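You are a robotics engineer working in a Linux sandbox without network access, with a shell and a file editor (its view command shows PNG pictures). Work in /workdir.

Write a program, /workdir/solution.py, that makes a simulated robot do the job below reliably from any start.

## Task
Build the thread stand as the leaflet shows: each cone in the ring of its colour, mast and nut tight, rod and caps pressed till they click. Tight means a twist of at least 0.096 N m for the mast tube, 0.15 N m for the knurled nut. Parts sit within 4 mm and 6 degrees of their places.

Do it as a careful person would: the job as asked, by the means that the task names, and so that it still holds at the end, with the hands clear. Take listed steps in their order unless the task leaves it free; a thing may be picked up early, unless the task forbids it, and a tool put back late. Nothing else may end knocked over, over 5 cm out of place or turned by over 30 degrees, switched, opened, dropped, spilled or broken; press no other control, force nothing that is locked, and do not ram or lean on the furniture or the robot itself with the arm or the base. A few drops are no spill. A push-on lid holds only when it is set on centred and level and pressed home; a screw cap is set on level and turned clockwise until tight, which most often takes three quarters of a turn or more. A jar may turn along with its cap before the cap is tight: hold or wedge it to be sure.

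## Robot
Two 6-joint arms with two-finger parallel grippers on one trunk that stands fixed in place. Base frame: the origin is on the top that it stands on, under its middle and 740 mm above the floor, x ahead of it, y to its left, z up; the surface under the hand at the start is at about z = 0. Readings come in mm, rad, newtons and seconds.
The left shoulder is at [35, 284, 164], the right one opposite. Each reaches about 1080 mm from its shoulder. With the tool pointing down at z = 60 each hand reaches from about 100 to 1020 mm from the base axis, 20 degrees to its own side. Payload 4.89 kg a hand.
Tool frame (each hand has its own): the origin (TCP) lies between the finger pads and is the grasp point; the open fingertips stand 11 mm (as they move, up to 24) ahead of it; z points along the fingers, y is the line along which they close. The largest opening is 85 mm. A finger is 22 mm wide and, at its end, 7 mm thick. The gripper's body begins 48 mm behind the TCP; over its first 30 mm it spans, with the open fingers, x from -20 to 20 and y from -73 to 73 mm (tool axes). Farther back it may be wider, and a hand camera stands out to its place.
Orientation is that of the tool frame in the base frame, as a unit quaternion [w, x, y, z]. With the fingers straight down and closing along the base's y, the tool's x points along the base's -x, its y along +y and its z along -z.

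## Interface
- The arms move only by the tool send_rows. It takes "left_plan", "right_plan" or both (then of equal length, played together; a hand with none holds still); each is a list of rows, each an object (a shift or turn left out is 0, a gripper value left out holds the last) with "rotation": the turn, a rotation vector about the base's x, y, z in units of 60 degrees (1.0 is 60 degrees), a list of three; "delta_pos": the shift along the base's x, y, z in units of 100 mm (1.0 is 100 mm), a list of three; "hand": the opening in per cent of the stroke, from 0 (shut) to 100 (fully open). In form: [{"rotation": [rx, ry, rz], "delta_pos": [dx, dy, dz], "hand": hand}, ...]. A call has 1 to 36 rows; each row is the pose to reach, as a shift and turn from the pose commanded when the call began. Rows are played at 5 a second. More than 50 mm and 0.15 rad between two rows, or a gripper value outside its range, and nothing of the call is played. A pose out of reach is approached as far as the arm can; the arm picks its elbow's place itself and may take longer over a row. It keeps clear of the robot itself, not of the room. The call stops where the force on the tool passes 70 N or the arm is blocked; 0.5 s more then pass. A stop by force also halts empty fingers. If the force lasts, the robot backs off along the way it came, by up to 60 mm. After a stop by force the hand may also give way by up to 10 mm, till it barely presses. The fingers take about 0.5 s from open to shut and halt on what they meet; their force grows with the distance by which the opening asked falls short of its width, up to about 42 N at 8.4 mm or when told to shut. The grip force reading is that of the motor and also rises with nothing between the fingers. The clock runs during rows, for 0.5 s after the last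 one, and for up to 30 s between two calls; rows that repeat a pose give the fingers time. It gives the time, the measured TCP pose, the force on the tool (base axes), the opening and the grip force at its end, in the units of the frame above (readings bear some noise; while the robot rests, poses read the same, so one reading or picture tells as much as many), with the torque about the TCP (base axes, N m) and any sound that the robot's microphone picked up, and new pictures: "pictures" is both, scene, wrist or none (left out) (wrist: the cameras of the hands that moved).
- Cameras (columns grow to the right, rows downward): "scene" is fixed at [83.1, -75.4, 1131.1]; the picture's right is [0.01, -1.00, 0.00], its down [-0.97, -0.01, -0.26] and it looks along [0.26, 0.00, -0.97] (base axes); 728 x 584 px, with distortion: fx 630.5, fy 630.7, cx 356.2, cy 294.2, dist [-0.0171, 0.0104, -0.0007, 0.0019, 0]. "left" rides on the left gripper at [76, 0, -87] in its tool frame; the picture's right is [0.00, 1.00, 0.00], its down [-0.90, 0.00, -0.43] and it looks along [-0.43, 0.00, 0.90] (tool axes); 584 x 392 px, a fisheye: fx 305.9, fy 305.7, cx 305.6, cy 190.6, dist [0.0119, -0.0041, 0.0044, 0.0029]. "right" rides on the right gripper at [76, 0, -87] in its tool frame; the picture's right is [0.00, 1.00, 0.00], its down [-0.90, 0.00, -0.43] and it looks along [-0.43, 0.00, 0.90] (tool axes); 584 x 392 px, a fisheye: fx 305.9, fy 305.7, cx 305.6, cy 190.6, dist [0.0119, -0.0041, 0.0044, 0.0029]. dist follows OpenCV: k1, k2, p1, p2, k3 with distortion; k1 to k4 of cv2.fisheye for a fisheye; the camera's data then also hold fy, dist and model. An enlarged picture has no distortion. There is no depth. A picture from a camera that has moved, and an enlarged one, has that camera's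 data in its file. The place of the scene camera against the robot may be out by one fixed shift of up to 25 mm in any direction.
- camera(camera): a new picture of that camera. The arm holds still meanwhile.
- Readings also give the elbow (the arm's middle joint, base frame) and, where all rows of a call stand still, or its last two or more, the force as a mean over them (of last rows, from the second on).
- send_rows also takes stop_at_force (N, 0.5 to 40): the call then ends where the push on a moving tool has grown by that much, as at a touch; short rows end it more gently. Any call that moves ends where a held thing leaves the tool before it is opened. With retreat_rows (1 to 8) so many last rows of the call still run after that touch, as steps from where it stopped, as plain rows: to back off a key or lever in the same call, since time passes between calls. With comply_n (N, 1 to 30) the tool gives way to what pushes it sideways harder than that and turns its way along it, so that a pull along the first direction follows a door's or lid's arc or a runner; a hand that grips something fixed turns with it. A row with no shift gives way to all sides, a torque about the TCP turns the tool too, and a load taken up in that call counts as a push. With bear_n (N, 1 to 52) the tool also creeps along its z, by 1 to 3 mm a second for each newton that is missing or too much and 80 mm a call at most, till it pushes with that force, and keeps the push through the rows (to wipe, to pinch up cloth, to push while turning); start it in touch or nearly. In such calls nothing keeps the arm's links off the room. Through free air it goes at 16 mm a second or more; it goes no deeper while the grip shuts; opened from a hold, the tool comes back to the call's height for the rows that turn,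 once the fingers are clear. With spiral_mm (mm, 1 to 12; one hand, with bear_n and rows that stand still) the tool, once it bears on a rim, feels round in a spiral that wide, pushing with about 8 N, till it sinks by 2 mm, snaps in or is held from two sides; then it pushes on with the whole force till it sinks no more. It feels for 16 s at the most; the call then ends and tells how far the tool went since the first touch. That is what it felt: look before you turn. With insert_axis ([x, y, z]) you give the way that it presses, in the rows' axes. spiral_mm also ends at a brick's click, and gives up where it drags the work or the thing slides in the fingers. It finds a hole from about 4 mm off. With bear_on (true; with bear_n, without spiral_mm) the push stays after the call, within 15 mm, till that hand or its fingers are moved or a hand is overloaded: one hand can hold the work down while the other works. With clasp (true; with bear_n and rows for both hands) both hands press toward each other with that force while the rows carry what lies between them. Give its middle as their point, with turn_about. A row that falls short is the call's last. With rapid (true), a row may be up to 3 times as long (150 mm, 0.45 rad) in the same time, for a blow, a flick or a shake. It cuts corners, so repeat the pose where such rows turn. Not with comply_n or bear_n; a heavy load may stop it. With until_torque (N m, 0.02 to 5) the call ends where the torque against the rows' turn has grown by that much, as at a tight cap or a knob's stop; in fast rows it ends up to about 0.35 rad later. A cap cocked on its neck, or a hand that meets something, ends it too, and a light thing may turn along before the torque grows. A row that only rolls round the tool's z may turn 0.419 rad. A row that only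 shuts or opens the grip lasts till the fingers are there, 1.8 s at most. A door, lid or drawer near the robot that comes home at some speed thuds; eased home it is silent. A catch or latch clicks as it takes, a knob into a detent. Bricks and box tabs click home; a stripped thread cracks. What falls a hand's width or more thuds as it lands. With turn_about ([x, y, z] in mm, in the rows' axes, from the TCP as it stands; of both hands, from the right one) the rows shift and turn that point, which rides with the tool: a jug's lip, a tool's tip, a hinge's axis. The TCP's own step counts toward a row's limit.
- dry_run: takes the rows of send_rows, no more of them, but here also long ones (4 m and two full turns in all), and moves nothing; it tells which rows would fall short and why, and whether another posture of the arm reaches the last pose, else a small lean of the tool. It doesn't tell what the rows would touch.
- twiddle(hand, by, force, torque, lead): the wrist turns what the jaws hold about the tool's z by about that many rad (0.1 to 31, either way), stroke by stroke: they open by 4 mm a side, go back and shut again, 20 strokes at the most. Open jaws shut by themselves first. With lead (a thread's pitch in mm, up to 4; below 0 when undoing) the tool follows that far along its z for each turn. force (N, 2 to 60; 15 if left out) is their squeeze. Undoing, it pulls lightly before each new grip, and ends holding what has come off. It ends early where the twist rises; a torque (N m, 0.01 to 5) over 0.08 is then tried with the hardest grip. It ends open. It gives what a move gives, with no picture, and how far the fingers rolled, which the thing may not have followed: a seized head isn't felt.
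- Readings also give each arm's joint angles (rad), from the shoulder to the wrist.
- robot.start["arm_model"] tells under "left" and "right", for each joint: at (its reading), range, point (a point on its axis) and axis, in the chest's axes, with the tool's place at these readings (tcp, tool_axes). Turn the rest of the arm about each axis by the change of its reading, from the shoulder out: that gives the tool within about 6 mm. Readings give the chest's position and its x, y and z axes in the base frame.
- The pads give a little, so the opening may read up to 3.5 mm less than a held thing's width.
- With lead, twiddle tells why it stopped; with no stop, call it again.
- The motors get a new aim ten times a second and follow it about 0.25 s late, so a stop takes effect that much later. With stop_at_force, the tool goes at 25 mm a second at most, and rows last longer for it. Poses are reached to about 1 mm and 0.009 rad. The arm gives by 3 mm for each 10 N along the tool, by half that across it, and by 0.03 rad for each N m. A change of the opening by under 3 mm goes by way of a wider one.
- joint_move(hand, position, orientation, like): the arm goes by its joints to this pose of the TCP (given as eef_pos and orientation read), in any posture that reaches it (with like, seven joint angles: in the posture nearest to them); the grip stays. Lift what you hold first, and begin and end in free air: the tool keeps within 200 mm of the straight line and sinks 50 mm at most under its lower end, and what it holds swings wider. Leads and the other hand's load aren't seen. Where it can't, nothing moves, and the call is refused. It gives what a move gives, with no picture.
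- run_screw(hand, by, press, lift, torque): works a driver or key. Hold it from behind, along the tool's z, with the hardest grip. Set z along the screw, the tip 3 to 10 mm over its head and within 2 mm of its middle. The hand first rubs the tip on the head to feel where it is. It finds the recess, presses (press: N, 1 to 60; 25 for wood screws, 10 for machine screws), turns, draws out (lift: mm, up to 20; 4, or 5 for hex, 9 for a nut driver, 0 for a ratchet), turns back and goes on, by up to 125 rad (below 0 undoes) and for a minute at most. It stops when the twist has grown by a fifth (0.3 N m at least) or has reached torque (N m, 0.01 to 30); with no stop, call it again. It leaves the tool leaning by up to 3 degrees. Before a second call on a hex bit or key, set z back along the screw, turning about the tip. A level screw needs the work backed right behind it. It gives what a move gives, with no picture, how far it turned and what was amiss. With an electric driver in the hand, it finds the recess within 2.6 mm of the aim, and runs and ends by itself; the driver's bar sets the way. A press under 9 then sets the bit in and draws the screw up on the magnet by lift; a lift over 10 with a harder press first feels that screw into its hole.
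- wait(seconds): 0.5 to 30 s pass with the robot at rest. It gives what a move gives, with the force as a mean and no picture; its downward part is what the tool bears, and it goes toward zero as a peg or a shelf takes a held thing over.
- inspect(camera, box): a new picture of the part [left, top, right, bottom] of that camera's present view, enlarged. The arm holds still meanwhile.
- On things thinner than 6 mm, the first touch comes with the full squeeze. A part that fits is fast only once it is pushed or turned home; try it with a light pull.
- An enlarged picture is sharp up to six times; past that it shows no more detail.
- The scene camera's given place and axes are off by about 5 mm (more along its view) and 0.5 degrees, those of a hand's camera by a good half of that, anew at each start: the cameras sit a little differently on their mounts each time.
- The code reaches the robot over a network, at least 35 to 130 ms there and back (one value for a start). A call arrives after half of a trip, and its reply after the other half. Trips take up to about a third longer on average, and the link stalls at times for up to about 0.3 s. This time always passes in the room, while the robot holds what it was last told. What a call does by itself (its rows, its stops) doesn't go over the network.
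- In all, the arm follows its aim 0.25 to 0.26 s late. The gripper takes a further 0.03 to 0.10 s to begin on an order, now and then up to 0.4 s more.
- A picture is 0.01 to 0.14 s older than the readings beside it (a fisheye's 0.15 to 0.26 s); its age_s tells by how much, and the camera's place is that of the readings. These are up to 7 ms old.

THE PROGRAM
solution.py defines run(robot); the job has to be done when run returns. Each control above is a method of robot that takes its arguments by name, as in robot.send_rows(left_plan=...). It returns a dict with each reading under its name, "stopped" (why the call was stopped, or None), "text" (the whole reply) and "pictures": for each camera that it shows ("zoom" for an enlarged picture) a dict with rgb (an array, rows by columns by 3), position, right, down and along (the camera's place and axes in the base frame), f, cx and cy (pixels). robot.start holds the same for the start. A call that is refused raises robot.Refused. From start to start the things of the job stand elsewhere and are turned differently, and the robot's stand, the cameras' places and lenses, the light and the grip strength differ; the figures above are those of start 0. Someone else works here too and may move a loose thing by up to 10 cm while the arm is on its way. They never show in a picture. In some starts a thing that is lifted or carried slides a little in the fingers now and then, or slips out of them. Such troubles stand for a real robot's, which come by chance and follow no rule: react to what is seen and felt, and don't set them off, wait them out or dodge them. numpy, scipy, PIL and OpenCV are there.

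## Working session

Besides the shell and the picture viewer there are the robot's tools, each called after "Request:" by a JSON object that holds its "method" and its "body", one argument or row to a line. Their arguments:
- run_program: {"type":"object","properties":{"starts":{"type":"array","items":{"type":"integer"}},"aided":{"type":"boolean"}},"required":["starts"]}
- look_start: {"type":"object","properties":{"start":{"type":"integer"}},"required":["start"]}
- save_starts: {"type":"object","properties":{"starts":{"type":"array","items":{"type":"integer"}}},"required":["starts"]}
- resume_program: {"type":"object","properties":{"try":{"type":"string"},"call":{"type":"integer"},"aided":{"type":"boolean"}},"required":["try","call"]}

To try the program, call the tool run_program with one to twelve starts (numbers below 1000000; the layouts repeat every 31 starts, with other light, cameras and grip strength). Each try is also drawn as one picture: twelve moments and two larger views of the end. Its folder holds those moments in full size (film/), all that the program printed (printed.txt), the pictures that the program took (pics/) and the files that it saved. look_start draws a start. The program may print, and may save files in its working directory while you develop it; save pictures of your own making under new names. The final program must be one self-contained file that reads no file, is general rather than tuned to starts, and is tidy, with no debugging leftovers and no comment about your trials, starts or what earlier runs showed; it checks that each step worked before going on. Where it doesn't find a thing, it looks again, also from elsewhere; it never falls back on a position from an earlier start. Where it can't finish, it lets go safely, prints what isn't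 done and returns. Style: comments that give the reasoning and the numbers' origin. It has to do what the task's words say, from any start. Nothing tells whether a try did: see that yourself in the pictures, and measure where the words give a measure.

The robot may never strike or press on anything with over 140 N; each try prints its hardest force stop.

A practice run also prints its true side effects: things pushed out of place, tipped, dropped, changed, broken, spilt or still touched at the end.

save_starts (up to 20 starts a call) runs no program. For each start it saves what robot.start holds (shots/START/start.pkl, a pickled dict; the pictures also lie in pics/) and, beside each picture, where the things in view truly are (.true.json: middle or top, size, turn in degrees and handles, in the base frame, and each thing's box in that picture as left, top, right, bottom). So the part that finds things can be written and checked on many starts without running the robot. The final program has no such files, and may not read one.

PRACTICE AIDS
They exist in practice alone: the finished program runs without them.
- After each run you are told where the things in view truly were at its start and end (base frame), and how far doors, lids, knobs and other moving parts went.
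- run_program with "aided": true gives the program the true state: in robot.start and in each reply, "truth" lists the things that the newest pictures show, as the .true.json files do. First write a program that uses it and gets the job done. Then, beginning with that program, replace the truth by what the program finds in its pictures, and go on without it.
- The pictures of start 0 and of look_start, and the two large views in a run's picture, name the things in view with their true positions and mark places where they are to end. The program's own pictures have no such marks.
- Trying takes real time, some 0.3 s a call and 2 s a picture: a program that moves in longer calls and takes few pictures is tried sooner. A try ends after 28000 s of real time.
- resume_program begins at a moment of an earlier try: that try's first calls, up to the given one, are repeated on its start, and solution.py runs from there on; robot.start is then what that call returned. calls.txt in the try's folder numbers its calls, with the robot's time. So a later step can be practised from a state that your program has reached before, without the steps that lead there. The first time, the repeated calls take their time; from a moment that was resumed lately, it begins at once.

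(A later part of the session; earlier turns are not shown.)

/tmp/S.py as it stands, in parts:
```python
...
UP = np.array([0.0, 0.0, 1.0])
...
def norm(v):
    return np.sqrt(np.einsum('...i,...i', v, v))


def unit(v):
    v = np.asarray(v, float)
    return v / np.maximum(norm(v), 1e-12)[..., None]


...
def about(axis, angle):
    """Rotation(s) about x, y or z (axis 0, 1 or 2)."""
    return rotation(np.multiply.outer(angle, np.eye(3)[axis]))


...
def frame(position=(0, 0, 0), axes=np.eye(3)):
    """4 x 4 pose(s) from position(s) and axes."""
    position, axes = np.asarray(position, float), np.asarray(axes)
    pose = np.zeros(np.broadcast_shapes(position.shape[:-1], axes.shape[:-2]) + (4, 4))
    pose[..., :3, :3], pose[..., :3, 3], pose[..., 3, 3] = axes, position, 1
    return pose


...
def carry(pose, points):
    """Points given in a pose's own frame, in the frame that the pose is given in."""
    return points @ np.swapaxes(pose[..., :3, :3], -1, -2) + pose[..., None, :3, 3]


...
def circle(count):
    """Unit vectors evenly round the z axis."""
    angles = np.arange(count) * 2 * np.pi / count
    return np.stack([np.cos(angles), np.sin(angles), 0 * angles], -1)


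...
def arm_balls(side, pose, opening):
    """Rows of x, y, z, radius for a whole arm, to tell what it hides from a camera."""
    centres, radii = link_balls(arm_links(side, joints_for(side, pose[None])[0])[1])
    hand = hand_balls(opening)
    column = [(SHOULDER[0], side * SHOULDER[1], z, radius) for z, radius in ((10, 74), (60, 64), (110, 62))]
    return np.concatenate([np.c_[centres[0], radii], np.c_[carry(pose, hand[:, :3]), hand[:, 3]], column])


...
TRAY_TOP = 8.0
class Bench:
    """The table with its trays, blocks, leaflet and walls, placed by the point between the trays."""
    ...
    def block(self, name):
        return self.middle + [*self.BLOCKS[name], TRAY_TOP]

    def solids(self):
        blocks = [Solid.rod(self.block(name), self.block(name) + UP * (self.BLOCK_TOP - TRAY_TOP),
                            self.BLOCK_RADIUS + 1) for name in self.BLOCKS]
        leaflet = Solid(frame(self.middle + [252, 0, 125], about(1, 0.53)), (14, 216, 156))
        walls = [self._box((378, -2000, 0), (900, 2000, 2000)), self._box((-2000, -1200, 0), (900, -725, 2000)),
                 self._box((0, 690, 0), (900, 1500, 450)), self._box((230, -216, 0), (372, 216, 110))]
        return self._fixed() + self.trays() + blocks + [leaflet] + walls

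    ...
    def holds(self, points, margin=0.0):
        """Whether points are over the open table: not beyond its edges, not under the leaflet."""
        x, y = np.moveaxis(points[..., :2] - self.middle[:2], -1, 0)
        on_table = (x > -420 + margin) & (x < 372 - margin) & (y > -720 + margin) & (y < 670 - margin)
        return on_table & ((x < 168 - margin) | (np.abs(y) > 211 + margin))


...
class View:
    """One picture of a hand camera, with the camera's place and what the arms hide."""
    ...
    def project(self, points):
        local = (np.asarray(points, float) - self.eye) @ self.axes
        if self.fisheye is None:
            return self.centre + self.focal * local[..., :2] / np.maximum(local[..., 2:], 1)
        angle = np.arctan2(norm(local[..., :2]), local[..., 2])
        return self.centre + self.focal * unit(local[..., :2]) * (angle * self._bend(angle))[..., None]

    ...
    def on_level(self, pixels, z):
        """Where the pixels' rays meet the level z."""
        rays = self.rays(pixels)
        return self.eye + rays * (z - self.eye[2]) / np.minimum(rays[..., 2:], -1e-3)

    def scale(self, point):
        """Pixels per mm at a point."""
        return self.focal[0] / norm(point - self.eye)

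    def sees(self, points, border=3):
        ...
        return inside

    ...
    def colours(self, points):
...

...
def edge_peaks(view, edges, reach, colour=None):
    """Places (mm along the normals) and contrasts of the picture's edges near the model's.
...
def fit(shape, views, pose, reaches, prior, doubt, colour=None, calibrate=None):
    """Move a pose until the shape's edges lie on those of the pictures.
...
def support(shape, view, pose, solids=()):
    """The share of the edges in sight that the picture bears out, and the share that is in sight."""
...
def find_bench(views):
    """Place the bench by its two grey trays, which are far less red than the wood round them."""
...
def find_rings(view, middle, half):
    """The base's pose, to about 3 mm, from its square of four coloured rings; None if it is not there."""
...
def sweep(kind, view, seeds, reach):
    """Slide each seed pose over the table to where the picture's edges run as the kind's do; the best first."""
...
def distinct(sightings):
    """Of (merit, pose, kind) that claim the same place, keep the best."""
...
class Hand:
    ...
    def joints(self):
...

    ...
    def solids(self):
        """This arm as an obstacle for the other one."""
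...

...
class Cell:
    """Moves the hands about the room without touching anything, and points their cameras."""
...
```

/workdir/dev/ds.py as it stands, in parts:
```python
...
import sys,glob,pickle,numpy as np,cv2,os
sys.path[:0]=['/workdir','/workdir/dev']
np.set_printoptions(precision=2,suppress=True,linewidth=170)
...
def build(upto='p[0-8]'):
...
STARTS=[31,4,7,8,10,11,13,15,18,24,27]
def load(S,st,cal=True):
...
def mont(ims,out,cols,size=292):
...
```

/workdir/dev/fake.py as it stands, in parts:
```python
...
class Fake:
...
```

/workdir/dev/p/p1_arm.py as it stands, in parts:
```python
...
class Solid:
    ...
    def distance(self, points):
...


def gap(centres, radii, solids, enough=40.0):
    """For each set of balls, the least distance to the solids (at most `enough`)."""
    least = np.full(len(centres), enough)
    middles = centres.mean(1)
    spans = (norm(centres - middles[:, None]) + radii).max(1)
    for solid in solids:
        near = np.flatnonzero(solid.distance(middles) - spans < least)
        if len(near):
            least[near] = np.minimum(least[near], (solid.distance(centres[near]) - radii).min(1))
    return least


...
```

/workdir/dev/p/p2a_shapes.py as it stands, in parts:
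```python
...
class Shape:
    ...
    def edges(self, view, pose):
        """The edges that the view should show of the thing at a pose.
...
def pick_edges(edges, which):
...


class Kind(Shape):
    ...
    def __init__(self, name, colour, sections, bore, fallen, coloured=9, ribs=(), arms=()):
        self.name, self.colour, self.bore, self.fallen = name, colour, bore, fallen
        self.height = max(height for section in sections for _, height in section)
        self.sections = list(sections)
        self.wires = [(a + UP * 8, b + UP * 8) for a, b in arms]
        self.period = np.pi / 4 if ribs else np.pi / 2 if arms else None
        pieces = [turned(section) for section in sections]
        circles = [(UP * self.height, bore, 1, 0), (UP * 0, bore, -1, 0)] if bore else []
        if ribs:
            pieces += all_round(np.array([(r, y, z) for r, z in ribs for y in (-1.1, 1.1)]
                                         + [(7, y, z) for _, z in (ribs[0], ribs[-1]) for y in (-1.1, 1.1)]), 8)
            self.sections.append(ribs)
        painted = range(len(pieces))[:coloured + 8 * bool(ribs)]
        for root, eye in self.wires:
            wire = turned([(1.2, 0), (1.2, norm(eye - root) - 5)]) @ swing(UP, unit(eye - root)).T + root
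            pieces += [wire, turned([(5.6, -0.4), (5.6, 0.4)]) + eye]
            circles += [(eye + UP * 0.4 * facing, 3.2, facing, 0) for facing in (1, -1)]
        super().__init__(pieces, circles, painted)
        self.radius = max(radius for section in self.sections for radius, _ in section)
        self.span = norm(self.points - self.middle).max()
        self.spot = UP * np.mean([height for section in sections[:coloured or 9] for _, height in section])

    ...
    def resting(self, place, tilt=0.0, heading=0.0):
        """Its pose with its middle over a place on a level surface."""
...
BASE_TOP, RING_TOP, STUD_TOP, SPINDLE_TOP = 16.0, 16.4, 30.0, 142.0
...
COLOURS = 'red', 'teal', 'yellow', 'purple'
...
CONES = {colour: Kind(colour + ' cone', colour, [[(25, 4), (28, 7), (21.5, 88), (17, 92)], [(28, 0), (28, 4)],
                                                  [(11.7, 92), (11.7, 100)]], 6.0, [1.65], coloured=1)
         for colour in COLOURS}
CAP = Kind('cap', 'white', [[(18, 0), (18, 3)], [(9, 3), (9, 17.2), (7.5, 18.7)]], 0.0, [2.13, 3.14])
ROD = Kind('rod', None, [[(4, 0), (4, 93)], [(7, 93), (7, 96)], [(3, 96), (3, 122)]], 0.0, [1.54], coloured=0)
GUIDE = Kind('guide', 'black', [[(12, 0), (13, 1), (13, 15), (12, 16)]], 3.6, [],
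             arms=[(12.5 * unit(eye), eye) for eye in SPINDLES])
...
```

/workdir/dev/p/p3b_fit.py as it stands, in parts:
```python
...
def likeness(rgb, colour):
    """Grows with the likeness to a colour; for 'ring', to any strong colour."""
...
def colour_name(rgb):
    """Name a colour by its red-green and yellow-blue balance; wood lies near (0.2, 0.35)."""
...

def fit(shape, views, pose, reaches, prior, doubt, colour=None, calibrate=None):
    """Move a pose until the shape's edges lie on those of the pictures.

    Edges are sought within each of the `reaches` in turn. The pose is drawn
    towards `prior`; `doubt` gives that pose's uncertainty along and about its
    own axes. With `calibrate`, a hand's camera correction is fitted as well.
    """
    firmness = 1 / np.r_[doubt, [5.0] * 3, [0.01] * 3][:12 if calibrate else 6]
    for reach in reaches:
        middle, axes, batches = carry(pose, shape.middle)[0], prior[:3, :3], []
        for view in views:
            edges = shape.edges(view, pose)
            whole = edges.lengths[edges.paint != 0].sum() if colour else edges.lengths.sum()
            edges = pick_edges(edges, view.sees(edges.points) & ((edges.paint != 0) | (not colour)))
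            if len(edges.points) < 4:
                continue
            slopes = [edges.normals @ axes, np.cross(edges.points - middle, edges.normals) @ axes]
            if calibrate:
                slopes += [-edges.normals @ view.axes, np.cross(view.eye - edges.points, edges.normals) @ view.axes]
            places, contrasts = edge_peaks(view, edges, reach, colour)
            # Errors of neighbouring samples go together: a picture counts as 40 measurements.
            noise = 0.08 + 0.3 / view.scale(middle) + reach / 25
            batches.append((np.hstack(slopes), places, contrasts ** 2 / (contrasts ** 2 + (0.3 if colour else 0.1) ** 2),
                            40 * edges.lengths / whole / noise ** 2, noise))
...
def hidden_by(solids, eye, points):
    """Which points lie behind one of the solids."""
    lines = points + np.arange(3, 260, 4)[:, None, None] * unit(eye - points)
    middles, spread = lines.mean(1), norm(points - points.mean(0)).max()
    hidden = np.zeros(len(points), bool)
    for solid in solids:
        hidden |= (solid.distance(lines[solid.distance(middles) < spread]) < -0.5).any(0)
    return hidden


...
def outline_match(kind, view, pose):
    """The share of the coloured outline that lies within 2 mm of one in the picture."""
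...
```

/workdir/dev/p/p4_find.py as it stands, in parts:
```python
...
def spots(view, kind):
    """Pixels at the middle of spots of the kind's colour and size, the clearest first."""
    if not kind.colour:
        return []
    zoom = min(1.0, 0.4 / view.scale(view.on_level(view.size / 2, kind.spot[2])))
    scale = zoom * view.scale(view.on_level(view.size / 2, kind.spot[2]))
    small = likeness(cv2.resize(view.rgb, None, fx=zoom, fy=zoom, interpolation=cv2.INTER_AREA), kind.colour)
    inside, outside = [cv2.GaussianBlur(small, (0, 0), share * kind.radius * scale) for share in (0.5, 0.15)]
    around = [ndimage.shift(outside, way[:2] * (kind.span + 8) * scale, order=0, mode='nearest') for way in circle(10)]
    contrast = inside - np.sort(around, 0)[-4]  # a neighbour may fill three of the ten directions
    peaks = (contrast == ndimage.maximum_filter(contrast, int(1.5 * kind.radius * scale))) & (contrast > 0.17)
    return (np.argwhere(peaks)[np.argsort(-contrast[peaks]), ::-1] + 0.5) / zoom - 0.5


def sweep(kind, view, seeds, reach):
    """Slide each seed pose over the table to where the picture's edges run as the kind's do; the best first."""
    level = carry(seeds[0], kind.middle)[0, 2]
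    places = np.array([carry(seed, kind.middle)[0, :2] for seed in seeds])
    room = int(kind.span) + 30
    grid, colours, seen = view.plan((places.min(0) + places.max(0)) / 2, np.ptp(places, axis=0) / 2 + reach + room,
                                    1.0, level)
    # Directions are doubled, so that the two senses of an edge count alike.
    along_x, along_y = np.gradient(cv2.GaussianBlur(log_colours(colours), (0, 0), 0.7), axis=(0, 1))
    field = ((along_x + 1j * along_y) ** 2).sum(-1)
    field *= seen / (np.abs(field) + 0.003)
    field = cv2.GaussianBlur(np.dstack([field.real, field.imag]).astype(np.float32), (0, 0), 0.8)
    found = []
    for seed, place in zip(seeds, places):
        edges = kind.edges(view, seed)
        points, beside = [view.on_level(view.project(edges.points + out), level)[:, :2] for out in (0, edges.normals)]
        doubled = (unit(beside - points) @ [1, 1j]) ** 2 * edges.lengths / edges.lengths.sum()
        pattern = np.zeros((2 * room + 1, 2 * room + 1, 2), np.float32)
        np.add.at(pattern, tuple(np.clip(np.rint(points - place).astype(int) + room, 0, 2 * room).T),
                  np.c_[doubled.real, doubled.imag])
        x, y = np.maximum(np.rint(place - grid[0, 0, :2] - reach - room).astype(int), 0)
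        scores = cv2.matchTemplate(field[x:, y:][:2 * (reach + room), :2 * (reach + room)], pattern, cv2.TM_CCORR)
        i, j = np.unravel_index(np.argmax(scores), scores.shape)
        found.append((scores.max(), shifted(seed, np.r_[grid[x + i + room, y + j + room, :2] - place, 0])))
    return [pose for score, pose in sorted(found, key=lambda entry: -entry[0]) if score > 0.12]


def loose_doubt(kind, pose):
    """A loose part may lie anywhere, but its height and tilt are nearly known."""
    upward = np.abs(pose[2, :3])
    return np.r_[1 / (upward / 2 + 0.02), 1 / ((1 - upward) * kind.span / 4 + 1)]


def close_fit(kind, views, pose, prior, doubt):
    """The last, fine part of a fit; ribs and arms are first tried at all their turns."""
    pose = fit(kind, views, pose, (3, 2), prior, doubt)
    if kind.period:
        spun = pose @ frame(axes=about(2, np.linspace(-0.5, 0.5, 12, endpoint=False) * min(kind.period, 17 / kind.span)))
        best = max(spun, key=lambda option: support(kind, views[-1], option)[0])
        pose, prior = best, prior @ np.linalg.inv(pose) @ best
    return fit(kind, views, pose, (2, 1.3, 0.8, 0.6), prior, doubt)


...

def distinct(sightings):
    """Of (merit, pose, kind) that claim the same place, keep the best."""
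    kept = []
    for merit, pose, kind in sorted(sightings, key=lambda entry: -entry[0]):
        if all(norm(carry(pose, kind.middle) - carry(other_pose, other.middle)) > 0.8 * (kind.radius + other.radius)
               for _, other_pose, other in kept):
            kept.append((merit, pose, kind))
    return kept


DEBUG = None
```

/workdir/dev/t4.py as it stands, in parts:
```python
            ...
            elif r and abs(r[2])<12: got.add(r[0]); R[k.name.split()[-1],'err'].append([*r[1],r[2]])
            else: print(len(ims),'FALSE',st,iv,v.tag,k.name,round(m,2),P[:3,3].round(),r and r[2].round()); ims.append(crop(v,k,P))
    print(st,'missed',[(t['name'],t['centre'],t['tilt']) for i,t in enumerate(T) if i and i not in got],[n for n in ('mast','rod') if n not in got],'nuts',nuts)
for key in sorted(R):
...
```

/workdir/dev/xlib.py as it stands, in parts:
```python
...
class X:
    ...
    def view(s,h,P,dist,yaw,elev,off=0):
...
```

View /workdir/v/a.png

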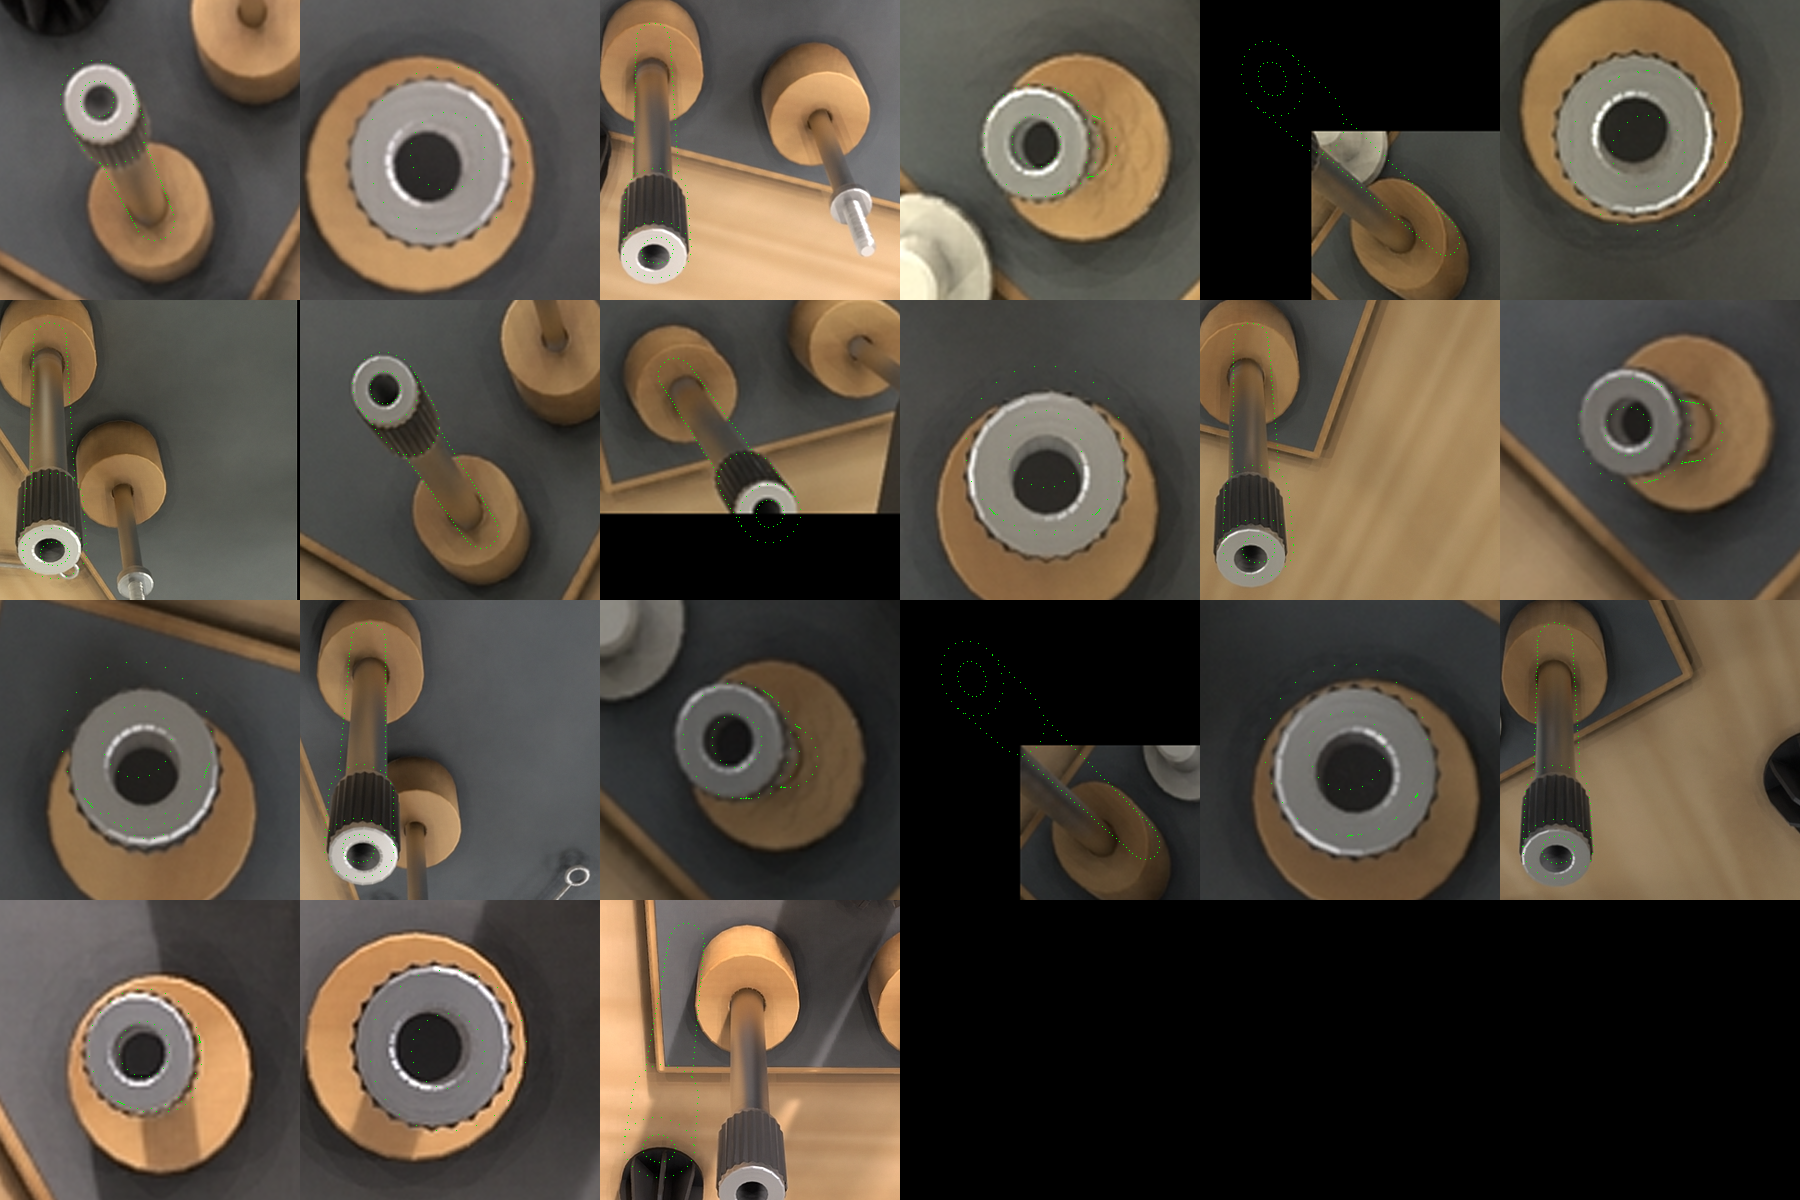

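```bash
cd /workdir && sed -i "s/^MAST = Kind.*/MAST = Kind('mast', None, [[(9.1, 122), (9.1, 149), (8.5, 150)], [(6, 0), (6, 122)]], 3.9, [1.55], coloured=0)/" dev/p/p2a_shapes.py && cat > dev/t5.py <<'EOF'
import sys,time,collections; sys.path.insert(0,'/workdir/dev')
from ds import *
S=build()
ims=[]; R=collections.defaultdict(list)
def crop(v,k,P,n=450):
    e=k.edges(v,P); px=v.project(e.points); lo=px.min(0)-15; w=(px.max(0)-lo).max()+15; z=n/w
    im=cv2.warpAffine(v.rgb,np.array([[z,0,-lo[0]*z],[0,z,-lo[1]*z]]),(n,n),flags=cv2.INTER_CUBIC)
    for p in (px-lo)*z: cv2.circle(im,tuple(np.rint(p*8).astype(int)),7,(0,255,0),-1,cv2.LINE_AA,3)
    return im
for st in STARTS:
    V,T,b=load(S,st); bench=S.Bench(b[:2])
    for a,c in zip(V,V[1:]):
        if a.tag=='top' and c.tag=='slant' and a.t['name'] in('mast','rod'):
            k=S.MAST if a.t['name']=='mast' else S.ROD
            P=k.resting(bench.block(k.name))
            r=S.sweep(k,a,[P],20); r=S.sweep(k,a,r,8); P=r[0]
            Q=S.fit(k,[a,c],P,(4,2.5,1.5,1,.7),P,[5,5,1,.03,.03,.3]); print(st,k.name,Q[:3,3],(Q[:3,3]-b).round(),np.degrees(Q[:2,2]),[round(S.support(k,v,Q,bench.solids())[0],2) for v in (a,c)])
            if st in (4,10): ims+=[crop(a,k,Q),crop(c,k,Q)]
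            for v in (a,c):
                e=k.edges(v,Q); pl,co=S.edge_peaks(v,e,1.5); i=(co**2/(co**2+.01)/(1+4*pl**2)**2).argmax(1); d=pl[np.arange(len(i)),i]; co=co[np.arange(len(i)),i]
                L=(e.points-Q[:3,3])@Q[:3,:3]
                for l,dd,o,cc in zip(L,d,e.outer,co):
                    z=l[2]; z=int(round(z)) if min(abs(z-h) for s in k.sections for _,h in s)<.01 else -int(z//30*30)-1
                    R[k.name,(v.tag,z,round(float(S.norm(l[:2]))),bool(o))].append((dd,cc))
for key in sorted(R,key=str):
    x=np.array(R[key])
    if len(x)>40: print(key,len(x),np.percentile(x[:,0],(25,50,75)),np.median(x[:,1]).round(2))
mont(ims,'/workdir/v/a.png',4,450)
EOF
python3 dev/t5.py
```

```text
31 mast [ 462.58 -466.55    8.81] [  91. -395.    9.] [1.49 0.51] [np.float64(0.96), np.float64(0.82)]
31 rod [ 466.15 -394.75    7.93] [  94. -323.    8.] [-0.07 -0.02] [np.float64(0.98), np.float64(0.83)]
4 mast [ 465.64 -564.59    8.86] [  97. -391.    9.] [0.42 0.27] [np.float64(0.96), np.float64(0.87)]
4 rod [ 466.44 -493.77    7.95] [  97. -320.    8.] [ 0.01 -0.13] [np.float64(1.0), np.float64(0.9)]
7 mast [ 417.51 -411.51    9.46] [ 103. -382.    9.] [ 0.41 -1.74] [np.float64(0.96), np.float64(0.85)]
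7 rod [ 419.13 -346.24    7.65] [ 104. -316.    8.] [-0.26  0.11] [np.float64(0.91), np.float64(0.91)]
8 mast [ 467.36 -363.52    9.12] [ 104. -403.    9.] [ 0.01 -0.38] [np.float64(0.96), np.float64(0.84)]
8 rod [ 467.5  -294.39    7.58] [ 105. -333.    8.] [-0.19 -0.06] [np.float64(0.93), np.float64(0.87)]
10 mast [ 468.55 -563.5     8.65] [ 106. -386.    9.] [-0.38 -1.  ] [np.float64(0.96), np.float64(0.83)]
10 rod [ 467.37 -495.53    7.08] [ 104. -319.    7.] [-0.21 -0.35] [np.float64(1.0), np.float64(0.89)]
11 mast [ 464.6  -263.66    9.2 ] [  99. -390.    9.] [ 1.21 -0.17] [np.float64(0.98), np.float64(0.8)]
11 rod [ 467.19 -194.08    7.61] [ 101. -320.    8.] [0.12 0.12] [np.float64(1.0), np.float64(0.9)]
13 mast [ 465.59 -362.48    9.02] [ 100. -389.    9.] [ 0.44 -0.65] [np.float64(0.97), np.float64(0.81)]
13 rod [ 466.73 -294.32    9.15] [ 101. -321.    9.] [-0.14 -0.02] [np.float64(0.98), np.float64(0.78)]
15 mast [ 464.56 -267.1    10.9 ] [  99. -393.   11.] [0.3  0.98] [np.float64(0.98), np.float64(0.93)]
15 rod [ 464.4  -197.85    7.86] [  98. -324.    8.] [0.59 2.41] [np.float64(0.92), np.float64(0.87)]
18 mast [ 465.33 -363.29    8.37] [ 102. -399.    8.] [ 0.42 -1.16] [np.float64(0.98), np.float64(0.78)]
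18 rod [ 467.16 -296.5     8.68] [ 104. -333.    9.] [-0.49  0.17] [np.float64(0.98), np.float64(0.72)]
24 mast [ 469.62 -467.66    9.93] [ 107. -396.   10.] [-0.61  0.73] [np.float64(0.98), np.float64(0.8)]
24 rod [ 468.39 -395.28    8.2 ] [ 105. -323.    8.] [-0.14 -0.04] [np.float64(0.99), np.float64(0.92)]
27 mast [ 466.09 -567.93   10.21] [ 100. -400.   10.] [0.01 1.46] [np.float64(0.93), np.float64(0.88)]
27 rod [ 466.23 -494.74    7.78] [ 100. -327.    8.] [-0.15  0.22] [np.float64(0.96), np.float64(0.89)]
('mast', ('slant', -1, 6, True)) 176 [-0.29  0.    0.24] 0.02
('mast', ('slant', -121, 9, True)) 176 [-0.05  0.23  0.48] 0.42
('mast', ('slant', -31, 6, True)) 154 [-0.05  0.06  0.15] 0.13
('mast', ('slant', -61, 6, True)) 176 [0.06 0.14 0.24] 0.16
('mast', ('slant', -91, 6, True)) 112 [0.01 0.11 0.29] 0.19
('mast', ('slant', 0, 6, True)) 108 [-0.16  0.04  0.39] 0.02
('mast', ('slant', 122, 9, False)) 56 [-0.21 -0.13  0.01] 0.33
('mast', ('slant', 122, 9, True)) 69 [-0.12  0.1   0.22] 0.42
('mast', ('slant', 149, 9, True)) 74 [-0.09  0.03  0.21] 0.19
('mast', ('slant', 150, 4, False)) 209 [0.03 0.33 0.59] 0.68
('mast', ('slant', 150, 8, False)) 199 [-0.25 -0.01  0.22] 0.27
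('mast', ('slant', 150, 8, True)) 65 [0.09 0.29 0.5 ] 0.16
('mast', ('top', 149, 9, True)) 251 [-0.21 -0.03  0.12] 0.38
('mast', ('top', 150, 4, False)) 209 [0.02 0.15 0.35] 0.68
('mast', ('top', 150, 8, False)) 264 [-0.18  0.    0.18] 0.3
('rod', ('slant', -1, 4, True)) 176 [-0.33 -0.14  0.22] 0.05
('rod', ('slant', -31, 4, True)) 154 [-0.16 -0.07  0.02] 0.13
('rod', ('slant', -61, 4, True)) 134 [-0.16 -0.06  0.06] 0.15
('rod', ('slant', -91, 3, False)) 65 [-0.35 -0.09 -0.01] 0.32
('rod', ('slant', -91, 3, True)) 67 [-0.22 -0.05 -0.  ] 0.34
('rod', ('slant', 0, 4, True)) 109 [-0.35 -0.02  0.45] 0.01
('rod', ('slant', 122, 3, False)) 88 [-0.32  0.02  0.3 ] 0.19
('rod', ('slant', 122, 3, True)) 88 [-0.97 -0.73 -0.41] 0.24
('rod', ('slant', 93, 7, False)) 43 [-0.05  0.4   0.53] 0.08
('rod', ('slant', 93, 7, True)) 65 [-0.35  0.01  0.23] 0.27
('rod', ('slant', 96, 3, False)) 88 [-0.52 -0.26  0.21] 0.27
('rod', ('slant', 96, 7, False)) 108 [-0.14 -0.    0.14] 0.45
('rod', ('slant', 96, 7, True)) 80 [-0.26  0.01  0.1 ] 0.37
('rod', ('top', -91, 3, False)) 120 [-0.05  0.    0.05] 0.15
('rod', ('top', 122, 3, False)) 176 [-0.12  0.02  0.11] 0.13
('rod', ('top', 96, 3, False)) 53 [-0.08  0.01  0.05] 0.18
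('rod', ('top', 96, 7, True)) 198 [-0.03  0.03  0.09] 0.16
```

View /workdir/v/a.png

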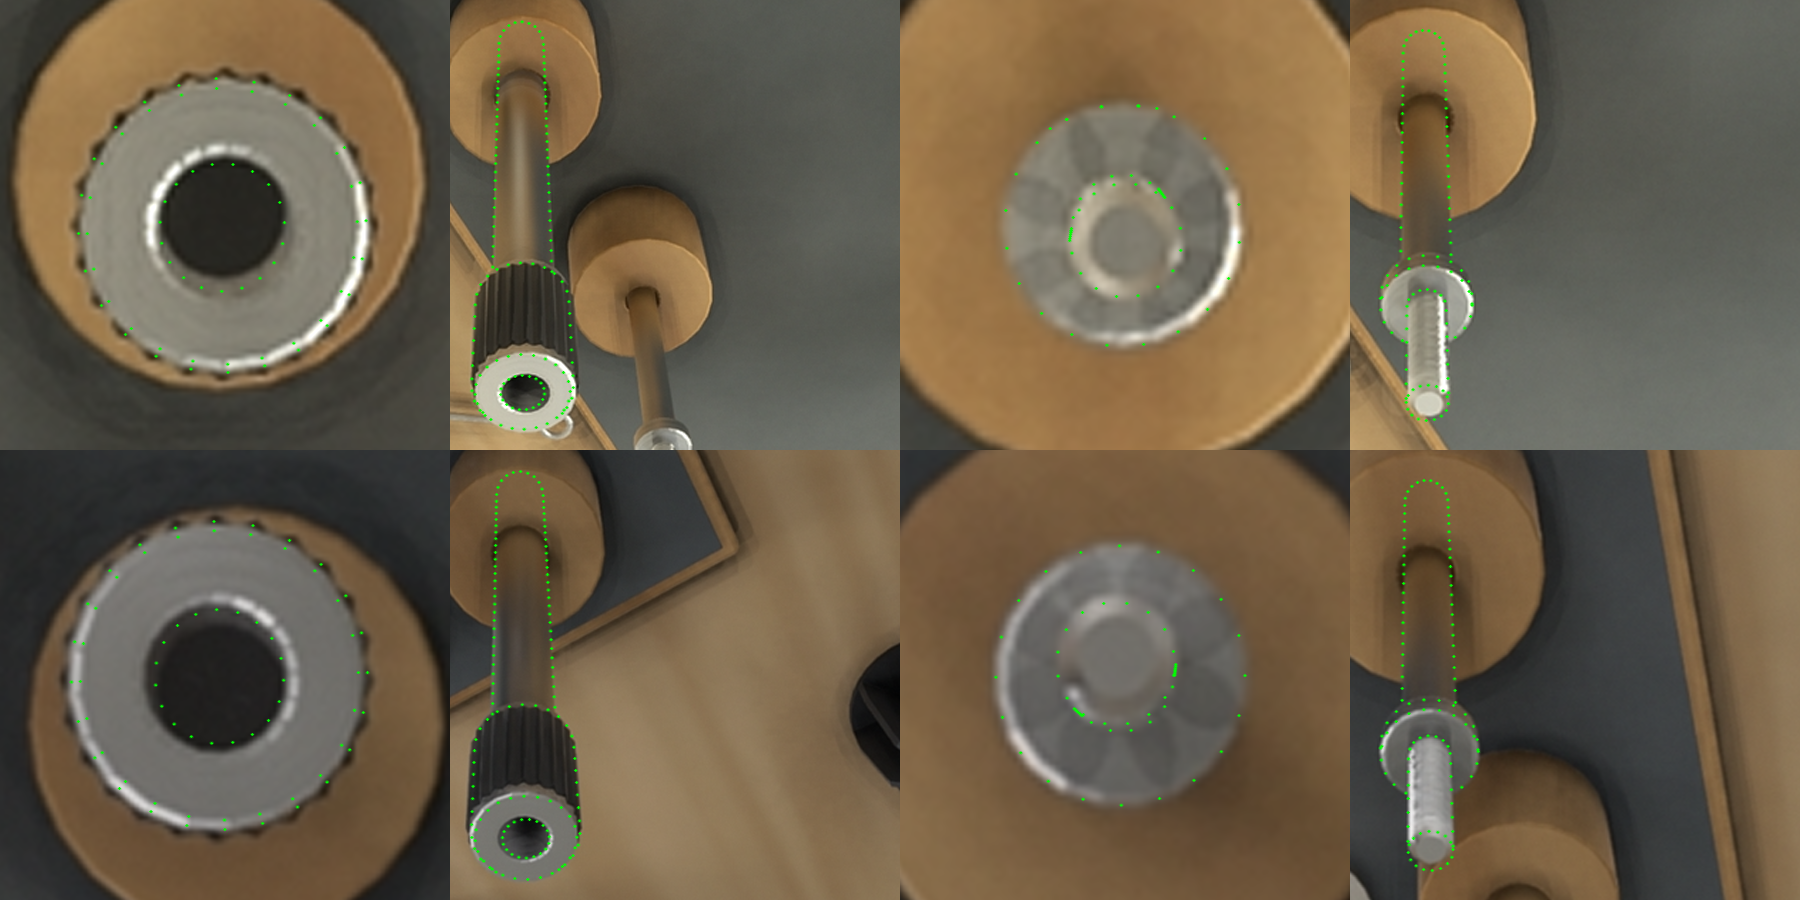

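```bash
cd /workdir && python3 - <<'EOF'
import re
p='dev/p/p2a_shapes.py'; s=open(p).read()
s=s.replace("[[(9.1, 122), (9.1, 149), (8.5, 150)], [(6, 0), (6, 122)]], 3.9,","[[(9.2, 122), (9.2, 149), (8.5, 150)], [(6, 0), (6, 122)]], 4.1,")
s=s.replace("[(3, 96), (3, 122)]], 0.0, [1.54], coloured=0)","[(3, 96), (3, 121), (2, 122)]], 0.0, [1.54],\n           coloured=0)")
open(p,'w').write(s)
p='dev/p/p4_find.py'; s=open(p).read()
a=s.index('def close_fit'); b=s.index('def distinct')
s=s[:a]+'''def close_fit(kind, views, pose, prior, doubt, solids=()):
    """The last, fine part of a fit; ribs and arms are tried at several turns, since each catches only from near."""
    spins = np.arange(-2, 3) / 5 * min(kind.period, 22 / kind.span) if kind.period else [0.0]
    options = [(fit(kind, views, pose @ spun, (3, 2, 1.3), prior @ spun, doubt, solids=solids), prior @ spun)
               for spun in frame(axes=about(2, spins))]
    pose, prior = max(options, key=lambda option: len(options) > 1 and support(kind, views[-1], option[0])[0])
    return fit(kind, views, pose, (1.3, 0.8, 0.6), prior, doubt, solids=solids)


def has_colour(kind, view, pose):
    edges = kind.edges(view, pose)
    edges = pick_edges(edges, (edges.paint > 0) & view.sees(edges.points))
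    if len(edges.points) < 4:
        return not kind.colour
    inside, outside = [view.colours(edges.points + out * edges.normals) for out in (-2.5, 2.5)]
    name = colour_name(np.median(inside, 0))
    right = name in ('grey', 'wood') if kind.colour in ('black', 'white') else name == kind.colour
    return right and np.median(likeness(inside, kind.colour) - likeness(outside, kind.colour)) > 0.08


def find_kind(kind, view, bench, solids, fallen=False):
    """(merit, pose) of each part of a kind in a view; `fallen` also looks for ones that are not upright."""
    found = []

    def judge(pose, prior):
        pose = close_fit(kind, [view], pose, prior, loose_doubt(kind, prior, bench))
        borne_out, in_sight = support(kind, view, pose, solids)
        lowest = carry(pose, kind.points)[:, 2].min()
        if DEBUG is not None and has_colour(kind, view, pose): DEBUG.append((kind, pose, borne_out, in_sight, lowest))
        if borne_out > 0.6 and in_sight > 0.55 and -9 < lowest < BASE_TOP + 6 and has_colour(kind, view, pose):
            found.append((borne_out * in_sight ** 0.3, pose))
            return borne_out
        return 0.0

    def resting_on(pixel, tilt, heading):
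        """The resting pose that shows the kind's coloured part at a pixel."""
        spot = carry(kind.resting(0 * UP, tilt, heading), kind.spot)[0]
        level = bench.level(view.on_level(pixel, spot[2]))
        return kind.resting(view.on_level(pixel, level + spot[2]) - spot, tilt, heading)

    def settle_on(pixel, tilts, headings):
        """Resting poses on a spot, drawn to its outline; the two that match it best."""
        options = []
        for tilt, heading in itertools.product(tilts, headings):
            prior = resting_on(pixel, tilt, heading)
            pose = fit(kind, [view], prior, kind.span * np.array([0.5, 0.3, 0.15, 0.1]), prior,
                       loose_doubt(kind, prior, bench), kind.colour)
            options.append((outline_match(kind, view, pose), pose, prior))
        return [option[1:] for option in sorted(options, key=lambda option: -option[0])[:2] if option[0] > 0.5]

    if not kind.colour:
        if view.sees(bench.block(kind.name)[None] + UP * kind.height)[0]:
            seeds = sweep(kind, view, [kind.resting(bench.block(kind.name))], 110 if fallen else 25)
            for pose in seeds and sweep(kind, view, seeds, 10):
                judge(pose, pose)
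        if fallen and not found:
            centre = view.on_level(view.size / 2, TRAY_TOP / 2)
            seeds = [kind.resting(centre, kind.fallen[0], heading) for heading in np.arange(0, 2 * np.pi, 0.05)]
            for pose in sweep(kind, view, seeds, min(280, int(0.55 * view.size[0] / view.scale(centre))))[:6]:
                judge(pose, pose)
        return sorted(found, key=lambda entry: -entry[0])[:1]
    for pixel in spots(view, kind):
        place = view.on_level(pixel, kind.spot[2] / 2)
        if not (bench.holds(place, -20) and view.sees(place[None])[0]):
            continue
        if kind.colour in COLOURS and kind.colour not in map(colour_name, view.colours(place + 0.6 * kind.radius * circle(8))):
            continue
        if kind is GUIDE:
            for pose in sweep(kind, view, [resting_on(pixel, 0.0, spin) for spin in np.arange(0, kind.period, 0.06)], 8)[:1]:
                judge(pose, pose)
            continue
        best = max([judge(*option) for option in settle_on(pixel, [0.0], [0.0])], default=0.0)
        if best < 0.75 and (fallen or kind in CONES.values()):
            for option in settle_on(pixel, [0.3] + kind.fallen, np.arange(10) * np.pi / 5):
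                judge(*option)
    return found


'''+s[b:]
s=s.replace('''def loose_doubt(kind, pose):
    """A loose part may lie anywhere, but its height and tilt are nearly known."""
    upward = np.abs(pose[2, :3])
    return np.r_[1 / (upward / 2 + 0.02), 1 / ((1 - upward) * kind.span / 4 + 1)]
''','''def loose_doubt(kind, pose, bench):
    """A loose part may lie anywhere, but its height and tilt are known, unless it lies or spans a tray's edge."""
    upward = np.abs(pose[2, :3])
    even = upward[2] > 0.99 and np.ptp(bench.level(pose[:3, 3] + (kind.sprawl + 10) * circle(8))) == 0
    play = 0.6 if even else 3.0
    return np.r_[1 / (upward / play + 0.02), 1 / ((1 - upward) * kind.sprawl / play + 1)]
''')
s=s.replace("    level = carry(seeds[0], kind.middle)[0, 2]\n","    level = np.median(kind.edges(view, seeds[0]).points[:, 2])\n")
s=s.replace("way[:2] * (kind.span + 8) * scale","way[:2] * (min(kind.span, 2.1 * kind.radius) + 8) * scale")
s=s.replace('''    if not kind.colour:
        return []
    zoom''','    zoom')
open(p,'w').write(s)
p='dev/p/p2a_shapes.py'; s=open(p).read()
s=s.replace("        self.span = norm","        self.sprawl = norm(self.points[:, :2]).max()\n        self.span = norm")
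open(p,'w').write(s)
p='dev/p/p3b_fit.py'; s=open(p).read()
s=s.replace("colour=None, calibrate=None):","colour=None, calibrate=None, solids=()):")
s=s.replace("""            edges = pick_edges(edges, view.sees(edges.points) & ((edges.paint != 0) | (not colour)))
""","""            edges = pick_edges(edges, view.sees(edges.points) & ((edges.paint != 0) | (not colour))
                               & ~hidden_by(solids, view.eye, edges.points))
""")
s=s.replace('''    lines = points + np.arange(3, 260, 4)[:, None, None] * unit(eye - points)
    middles, spread = lines.mean(1), norm(points - points.mean(0)).max()
    hidden = np.zeros(len(points), bool)
    for solid in solids:
        hidden |= (solid.distance(lines[solid.distance(middles) < spread]) < -0.5).any(0)
    return hidden
''','''    hidden = np.zeros(len(points), bool)
    for solid in solids:
        hidden |= solid.cuts(points + 3 * unit(eye - points), eye)
    return hidden
''')
open(p,'w').write(s)
p='dev/p/p1_arm.py'; s=open(p).read()
s=s.replace('''

def gap(centres''','''
    def cuts(self, points, eye):
        """Which of the lines from the points to the eye pass through the solid."""
        starts, ways = (points - self.pose[:3, 3]) @ self.pose[:3, :3], (eye - points) @ self.pose[:3, :3] + 1e-9
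        half = self.half + self.rounding
        if self.cylinder:
            speed = norm(ways[:, :2])
            nearest = -(starts * ways)[:, :2].sum(1) / speed ** 2
            chord = np.sqrt(np.maximum(half[0] ** 2 - norm((starts + nearest[:, None] * ways)[:, :2]) ** 2, 0))
            middles, widths = np.c_[nearest, -starts[:, 2] / ways[:, 2]], np.c_[chord / speed, half[1] / abs(ways[:, 2])]
        else:
            middles, widths = -starts / ways, half / abs(ways)
        return np.maximum((middles - widths).max(1), 0) < np.minimum((middles + widths).min(1), 1)


def gap(centres''')
open(p,'w').write(s)
p='dev/t4.py'; s=open(p).read()
s=s.replace("            else: print(len(ims)","            elif k is not S.CAP or r: print(len(ims)")
s=s.replace("print(st,'missed',[(t['name'],t['centre'],t['tilt'])","print(st,'missed',[(t['name'][-5:],t['centre'],t['tilt'])")
s=s.replace("'nuts',nuts)","'nuts',len(nuts),len({(round(n[0]/30),round(n[1]/30)) for n in nuts}))")
open(p,'w').write(s)
EOF
time python3 dev/t4.py survey
```

```text
0 FALSE 31 26 survey holder 0.59 [ 518. -490.   -0.] -12.0
31 missed [('older', [524.0, -491.0, 24.0], 17)] [] nuts 3 1
4 missed [(' cone', [183.0, 291.0, 50.0], 0)] [] nuts 2 1
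1 FALSE 7 26 survey cap 0.69 [ 166. -267.   -0.] -13.0
2 FALSE 7 26 survey holder 0.68 [ 298. -194.    9.] 14.0
7 missed [('t pad', [32.0, 284.0, 6.0], 0), ('l cap', [162.0, -265.0, 14.0], 19)] [] nuts 2 1
3 FALSE 8 23 survey holder 0.66 [269. -91.  -0.] 14.0
8 missed [('guide', [447.0, -188.0, 16.0], 0), ('t pad', [433.0, 228.0, 14.0], 0), (' cone', [549.0, 406.0, 54.0], 12), ('t pad', [203.0, 222.0, 6.0], 0), (' cone', [217.0, 402.0, 54.0], 11), (' cone', [341.0, 235.0, 58.0], 0)] ['rod'] nuts 2 1
10 missed [('guide', [384.0, -355.0, 16.0], 0), (' base', [411.0, -185.0, 71.0], 0)] [] nuts 2 1
11 missed [('guide', [447.0, -88.0, 16.0], 0)] [] nuts 2 2
13 missed [('guide', [447.0, -188.0, 16.0], 0)] [] nuts 1 1
4 FALSE 15 4 survey pad 0.87 [434. 274.   7.] -14.0
5 FALSE 15 27 survey pad 0.64 [432. 276.   9.] -15.0
15 missed [] [] nuts 2 1
6 FALSE 18 23 survey holder 0.63 [ 217. -329.    8.] -19.0
7 FALSE 18 24 survey holder 0.64 [ 217. -329.    8.] -15.0
18 missed [('older', [213.0, -328.0, 25.0], 20), ('older', [346.0, -332.0, 27.0], 0), ('t pad', [318.0, 237.0, 14.0], 0), (' cone', [426.0, 248.0, 58.0], 0), ('t pad', [377.0, 379.0, 14.0], 0), (' cone', [206.0, 409.0, 52.0], 3)] [] nuts 2 1
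24 missed [] [] nuts 2 1
8 FALSE 27 4 survey holder 0.61 [228. -20.   9.] 20.0
27 missed [] [] nuts 2 2
('cap', 'err') 47 [1.32 1.62 1.65 0.87] [3.72 6.23 6.22 2.11]
('cap', 'false') 63 [0.23 0.28 0.4  0.84 0.91 0.94 0.94]
('cap', 'true') 48 [0.67 0.81 0.86 0.9  0.92 0.93 0.94]
('cone', 'err') 81 [1.04 1.33 1.04 0.44] [3.61 7.03 4.58 1.44]
('cone', 'false') 5 [0.37 0.38 0.43 0.44 0.49 0.49 0.49]
('cone', 'true') 99 [0.55 0.76 0.84 0.88 0.89 0.91 0.93]
('guide', 'err') 11 [1.56 2.68 0.81 0.35] [3.38 8.08 2.4  1.15]
('guide', 'false') 118 [0.13 0.18 0.24 0.29 0.34 0.41 0.48]
('guide', 'true') 23 [0.41 0.44 0.52 0.66 0.92 0.95 0.96]
('holder', 'err') 73 [1.   1.39 0.97 0.68] [3.07 5.13 6.97 4.56]
('holder', 'false') 18 [0.31 0.36 0.41 0.42 0.45 0.49 0.52]
('holder', 'true') 87 [0.46 0.51 0.85 0.89 0.92 0.94 0.95]
('mast', 'err') 11 [3.2  5.39 0.06 0.45] [7.   9.5  0.1  1.71]
('mast', 'true') 11 [0.76 0.77 0.86 0.92 0.94 0.96 0.98]
('pad', 'err') 86 [1.5  1.51 1.32 2.48] [ 5.52  5.96  5.89 10.93]
('pad', 'false') 50 [0.29 0.36 0.39 0.41 0.43 0.47 0.71]
('pad', 'true') 92 [0.52 0.65 0.76 0.81 0.88 0.93 0.94]
('rod', 'err') 15 [3.37 4.73 0.02 0.28] [ 6.42 10.05  0.03  1.53]
('rod', 'false') 2 [0.44 0.44 0.47 0.5  0.53 0.55 0.56]
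('rod', 'true') 20 [0.33 0.33 0.7  0.82 0.88 0.94 0.98]
{'mast': 0.01, 'rod': 0.01, 'guide': 4.75, 'pad': 0.07, 'cap': 0.1, 'holder': 0.25, 'nut': 0.03, 'red cone': 0.04, 'teal cone': 0.1, 'yellow cone': 0.06, 'purple cone': 0.12, 'n': 1.0}
real	8m10.792s
user	11m12.852s
sys	0m0.655s
```

```bash
cd /workdir && cat > dev/t6.py <<'EOF'
# scene picture: bench, base, cones
import sys,time,json; sys.path.insert(0,'/workdir/dev')
from ds import *
from fake import Fake
S=build()
for st in range(31):
    r=Fake(S,st); c=S.Cell(r); T=r.start['truth']
    balls=np.concatenate([S.arm_balls(h.side,h.pose,85) for h in c.hands])
    v=S.View(r.start['pictures']['scene'],np.zeros(6),balls); t0=time.time()
    b=S.find_bench([v]); P=b and S.find_rings(v,b.middle[:2],260)
    if P is None: print(st,'FAIL',b); continue
    e=(P[:2,3]-T[0]['centre'][:2])
    out=S.distinct([(m,Q,k) for k in S.CONES.values() for m,Q in S.find_kind(k,v,b,[])])
    tc=[t for t in T if t['name']=='thread cone']
    d=[min([S.norm(S.carry(Q,k.middle)[0,:2]-e-t['centre'][:2]) for m,Q,k in out],default=999) for t in tc]
    print(st,b.middle[:2]-e.round(),e.round(),len(out),np.round(d),'axis',[int(S.norm(np.abs(t['centre'][:2])-[60,420])) for t in tc],np.round([c.left.joints[0],c.right.joints[0]],2),round(time.time()-t0,1))
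EOF
python3 dev/t6.py
```

```text
0 [367. -72.] [-10.  -6.] 4 [2. 1. 2. 1.] axis [252, 497, 342, 622] [ 0.18 -0.13] 1.0
1 [ 368. -171.] [-8.  9.] 3 [  1. 207.   2.   1.] axis [534, 608, 297, 426] [ 0.71 -0.64] 0.6
2 [366. 136.] [ 0. 26.] 4 [ 2. 10.  3.  7.] axis [285, 501, 267, 243] [-0.19  0.22] 1.0
3 [370. 130.] [11.  5.] 3 [  9.   4. 142.   1.] axis [353, 417, 271, 373] [-0.29  0.46] 1.4
4 [ 369. -169.] [27. 16.] 4 [2. 2. 5. 3.] axis [422, 461, 168, 534] [ 0.55 -1.35] 0.4
5 [369.  80.] [-21.  13.] 4 [2. 6. 2. 4.] axis [352, 490, 531, 301] [-0.09  0.28] 0.9
6 [367.  30.] [  2. -15.] 3 [  2.   2.   3. 238.] axis [215, 211, 349, 577] [0.17 0.06] 1.1
7 [319. -20.] [  2. -16.] 4 [4. 6. 4. 3.] axis [453, 176, 330, 409] [ 0.28 -0.12] 0.9
8 [368.  29.] [-2. -2.] 3 [  5.   7. 184.   2.] axis [411, 477, 152, 330] [-0.11  0.41] 1.4
9 [368. -70.] [ 1. 19.] 3 [  2. 153.   3.   1.] axis [386, 594, 159, 456] [ 0.1  -0.91] 0.8
10 [ 353. -176.] [-26.   2.] 4 [2. 7. 8. 4.] axis [508, 273, 233, 383] [ 0.72 -0.6 ] 1.6
11 [367. 131.] [14. -8.] 4 [6. 4. 3. 1.] axis [480, 234, 440, 416] [0.08 0.2 ] 1.4
12 [366.  31.] [18. -1.] 4 [3. 4. 4. 3.] axis [362, 140, 203, 498] [-0.16  0.38] 1.4
13 [367.  30.] [5. 9.] 3 [ 10.   3. 206.   0.] axis [444, 478, 232, 316] [-0.32  0.42] 1.4
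14 [368. 130.] [-14.   5.] 4 [ 5.  5.  8. 12.] axis [290, 566, 351, 479] [-0.26  0.56] 1.0
15 FAIL <S.Bench object at 0x7f22812deb10>
16 [358. 131.] [ 2. 10.] 4 [2. 1. 5. 2.] axis [251, 139, 533, 404] [-0.46  0.71] 0.7
17 [367. 129.] [  8. -15.] 1 [355. 430.   1. 532.] axis [369, 507, 179, 548] [0.01 0.71] 1.1
18 [368.  30.] [ 4. -3.] 3 [  1.   1. 233.   1.] axis [514, 399, 145, 360] [ 0.21 -0.26] 1.1
19 [369. -71.] [27.  2.] 3 [ 3.  1. 83.  2.] axis [372, 477, 287, 502] [0.06 0.06] 1.4
20 [ 366. -172.] [-12.  -2.] 2 [  1. 261. 201.   0.] axis [477, 385, 587, 520] [ 0.64 -0.75] 0.7
21 [ 368. -171.] [ 10. -12.] 4 [2. 1. 1. 1.] axis [681, 503, 460, 269] [ 0.42 -1.42] 0.9
22 [ 362. -267.] [16. 87.] 3 [ 92. 185.  96.  96.] axis [426, 628, 479, 327] [ 0.54 -1.42] 0.6
23 [365.  32.] [19.  1.] 4 [4. 3. 0. 1.] axis [474, 352, 239, 540] [ 0.11 -0.15] 0.9
24 [365. -71.] [ -2. -10.] 4 [ 9.  8. 12.  7.] axis [467, 554, 279, 479] [ 0.43 -1.81] 0.9
25 [368. -73.] [-17.  -5.] 4 [2. 2. 3. 2.] axis [552, 285, 316, 454] [ 0.3 -0.3] 0.6
26 FAIL <S.Bench object at 0x7f22812683b0>
27 [ 367. -175.] [14. 13.] 3 [236.   3.  12.   5.] axis [678, 556, 288, 352] [ 0.65 -1.3 ] 1.1
28 [312. 184.] [ -6. -16.] 4 [3. 3. 2. 1.] axis [240, 174, 278, 392] [-0.53  0.59] 0.7
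29 [317.  28.] [4. 8.] 4 [4. 3. 2. 2.] axis [549, 368, 298, 188] [0.33 0.01] 1.0
30 FAIL <S.Bench object at 0x7f2281b67fc0>
```

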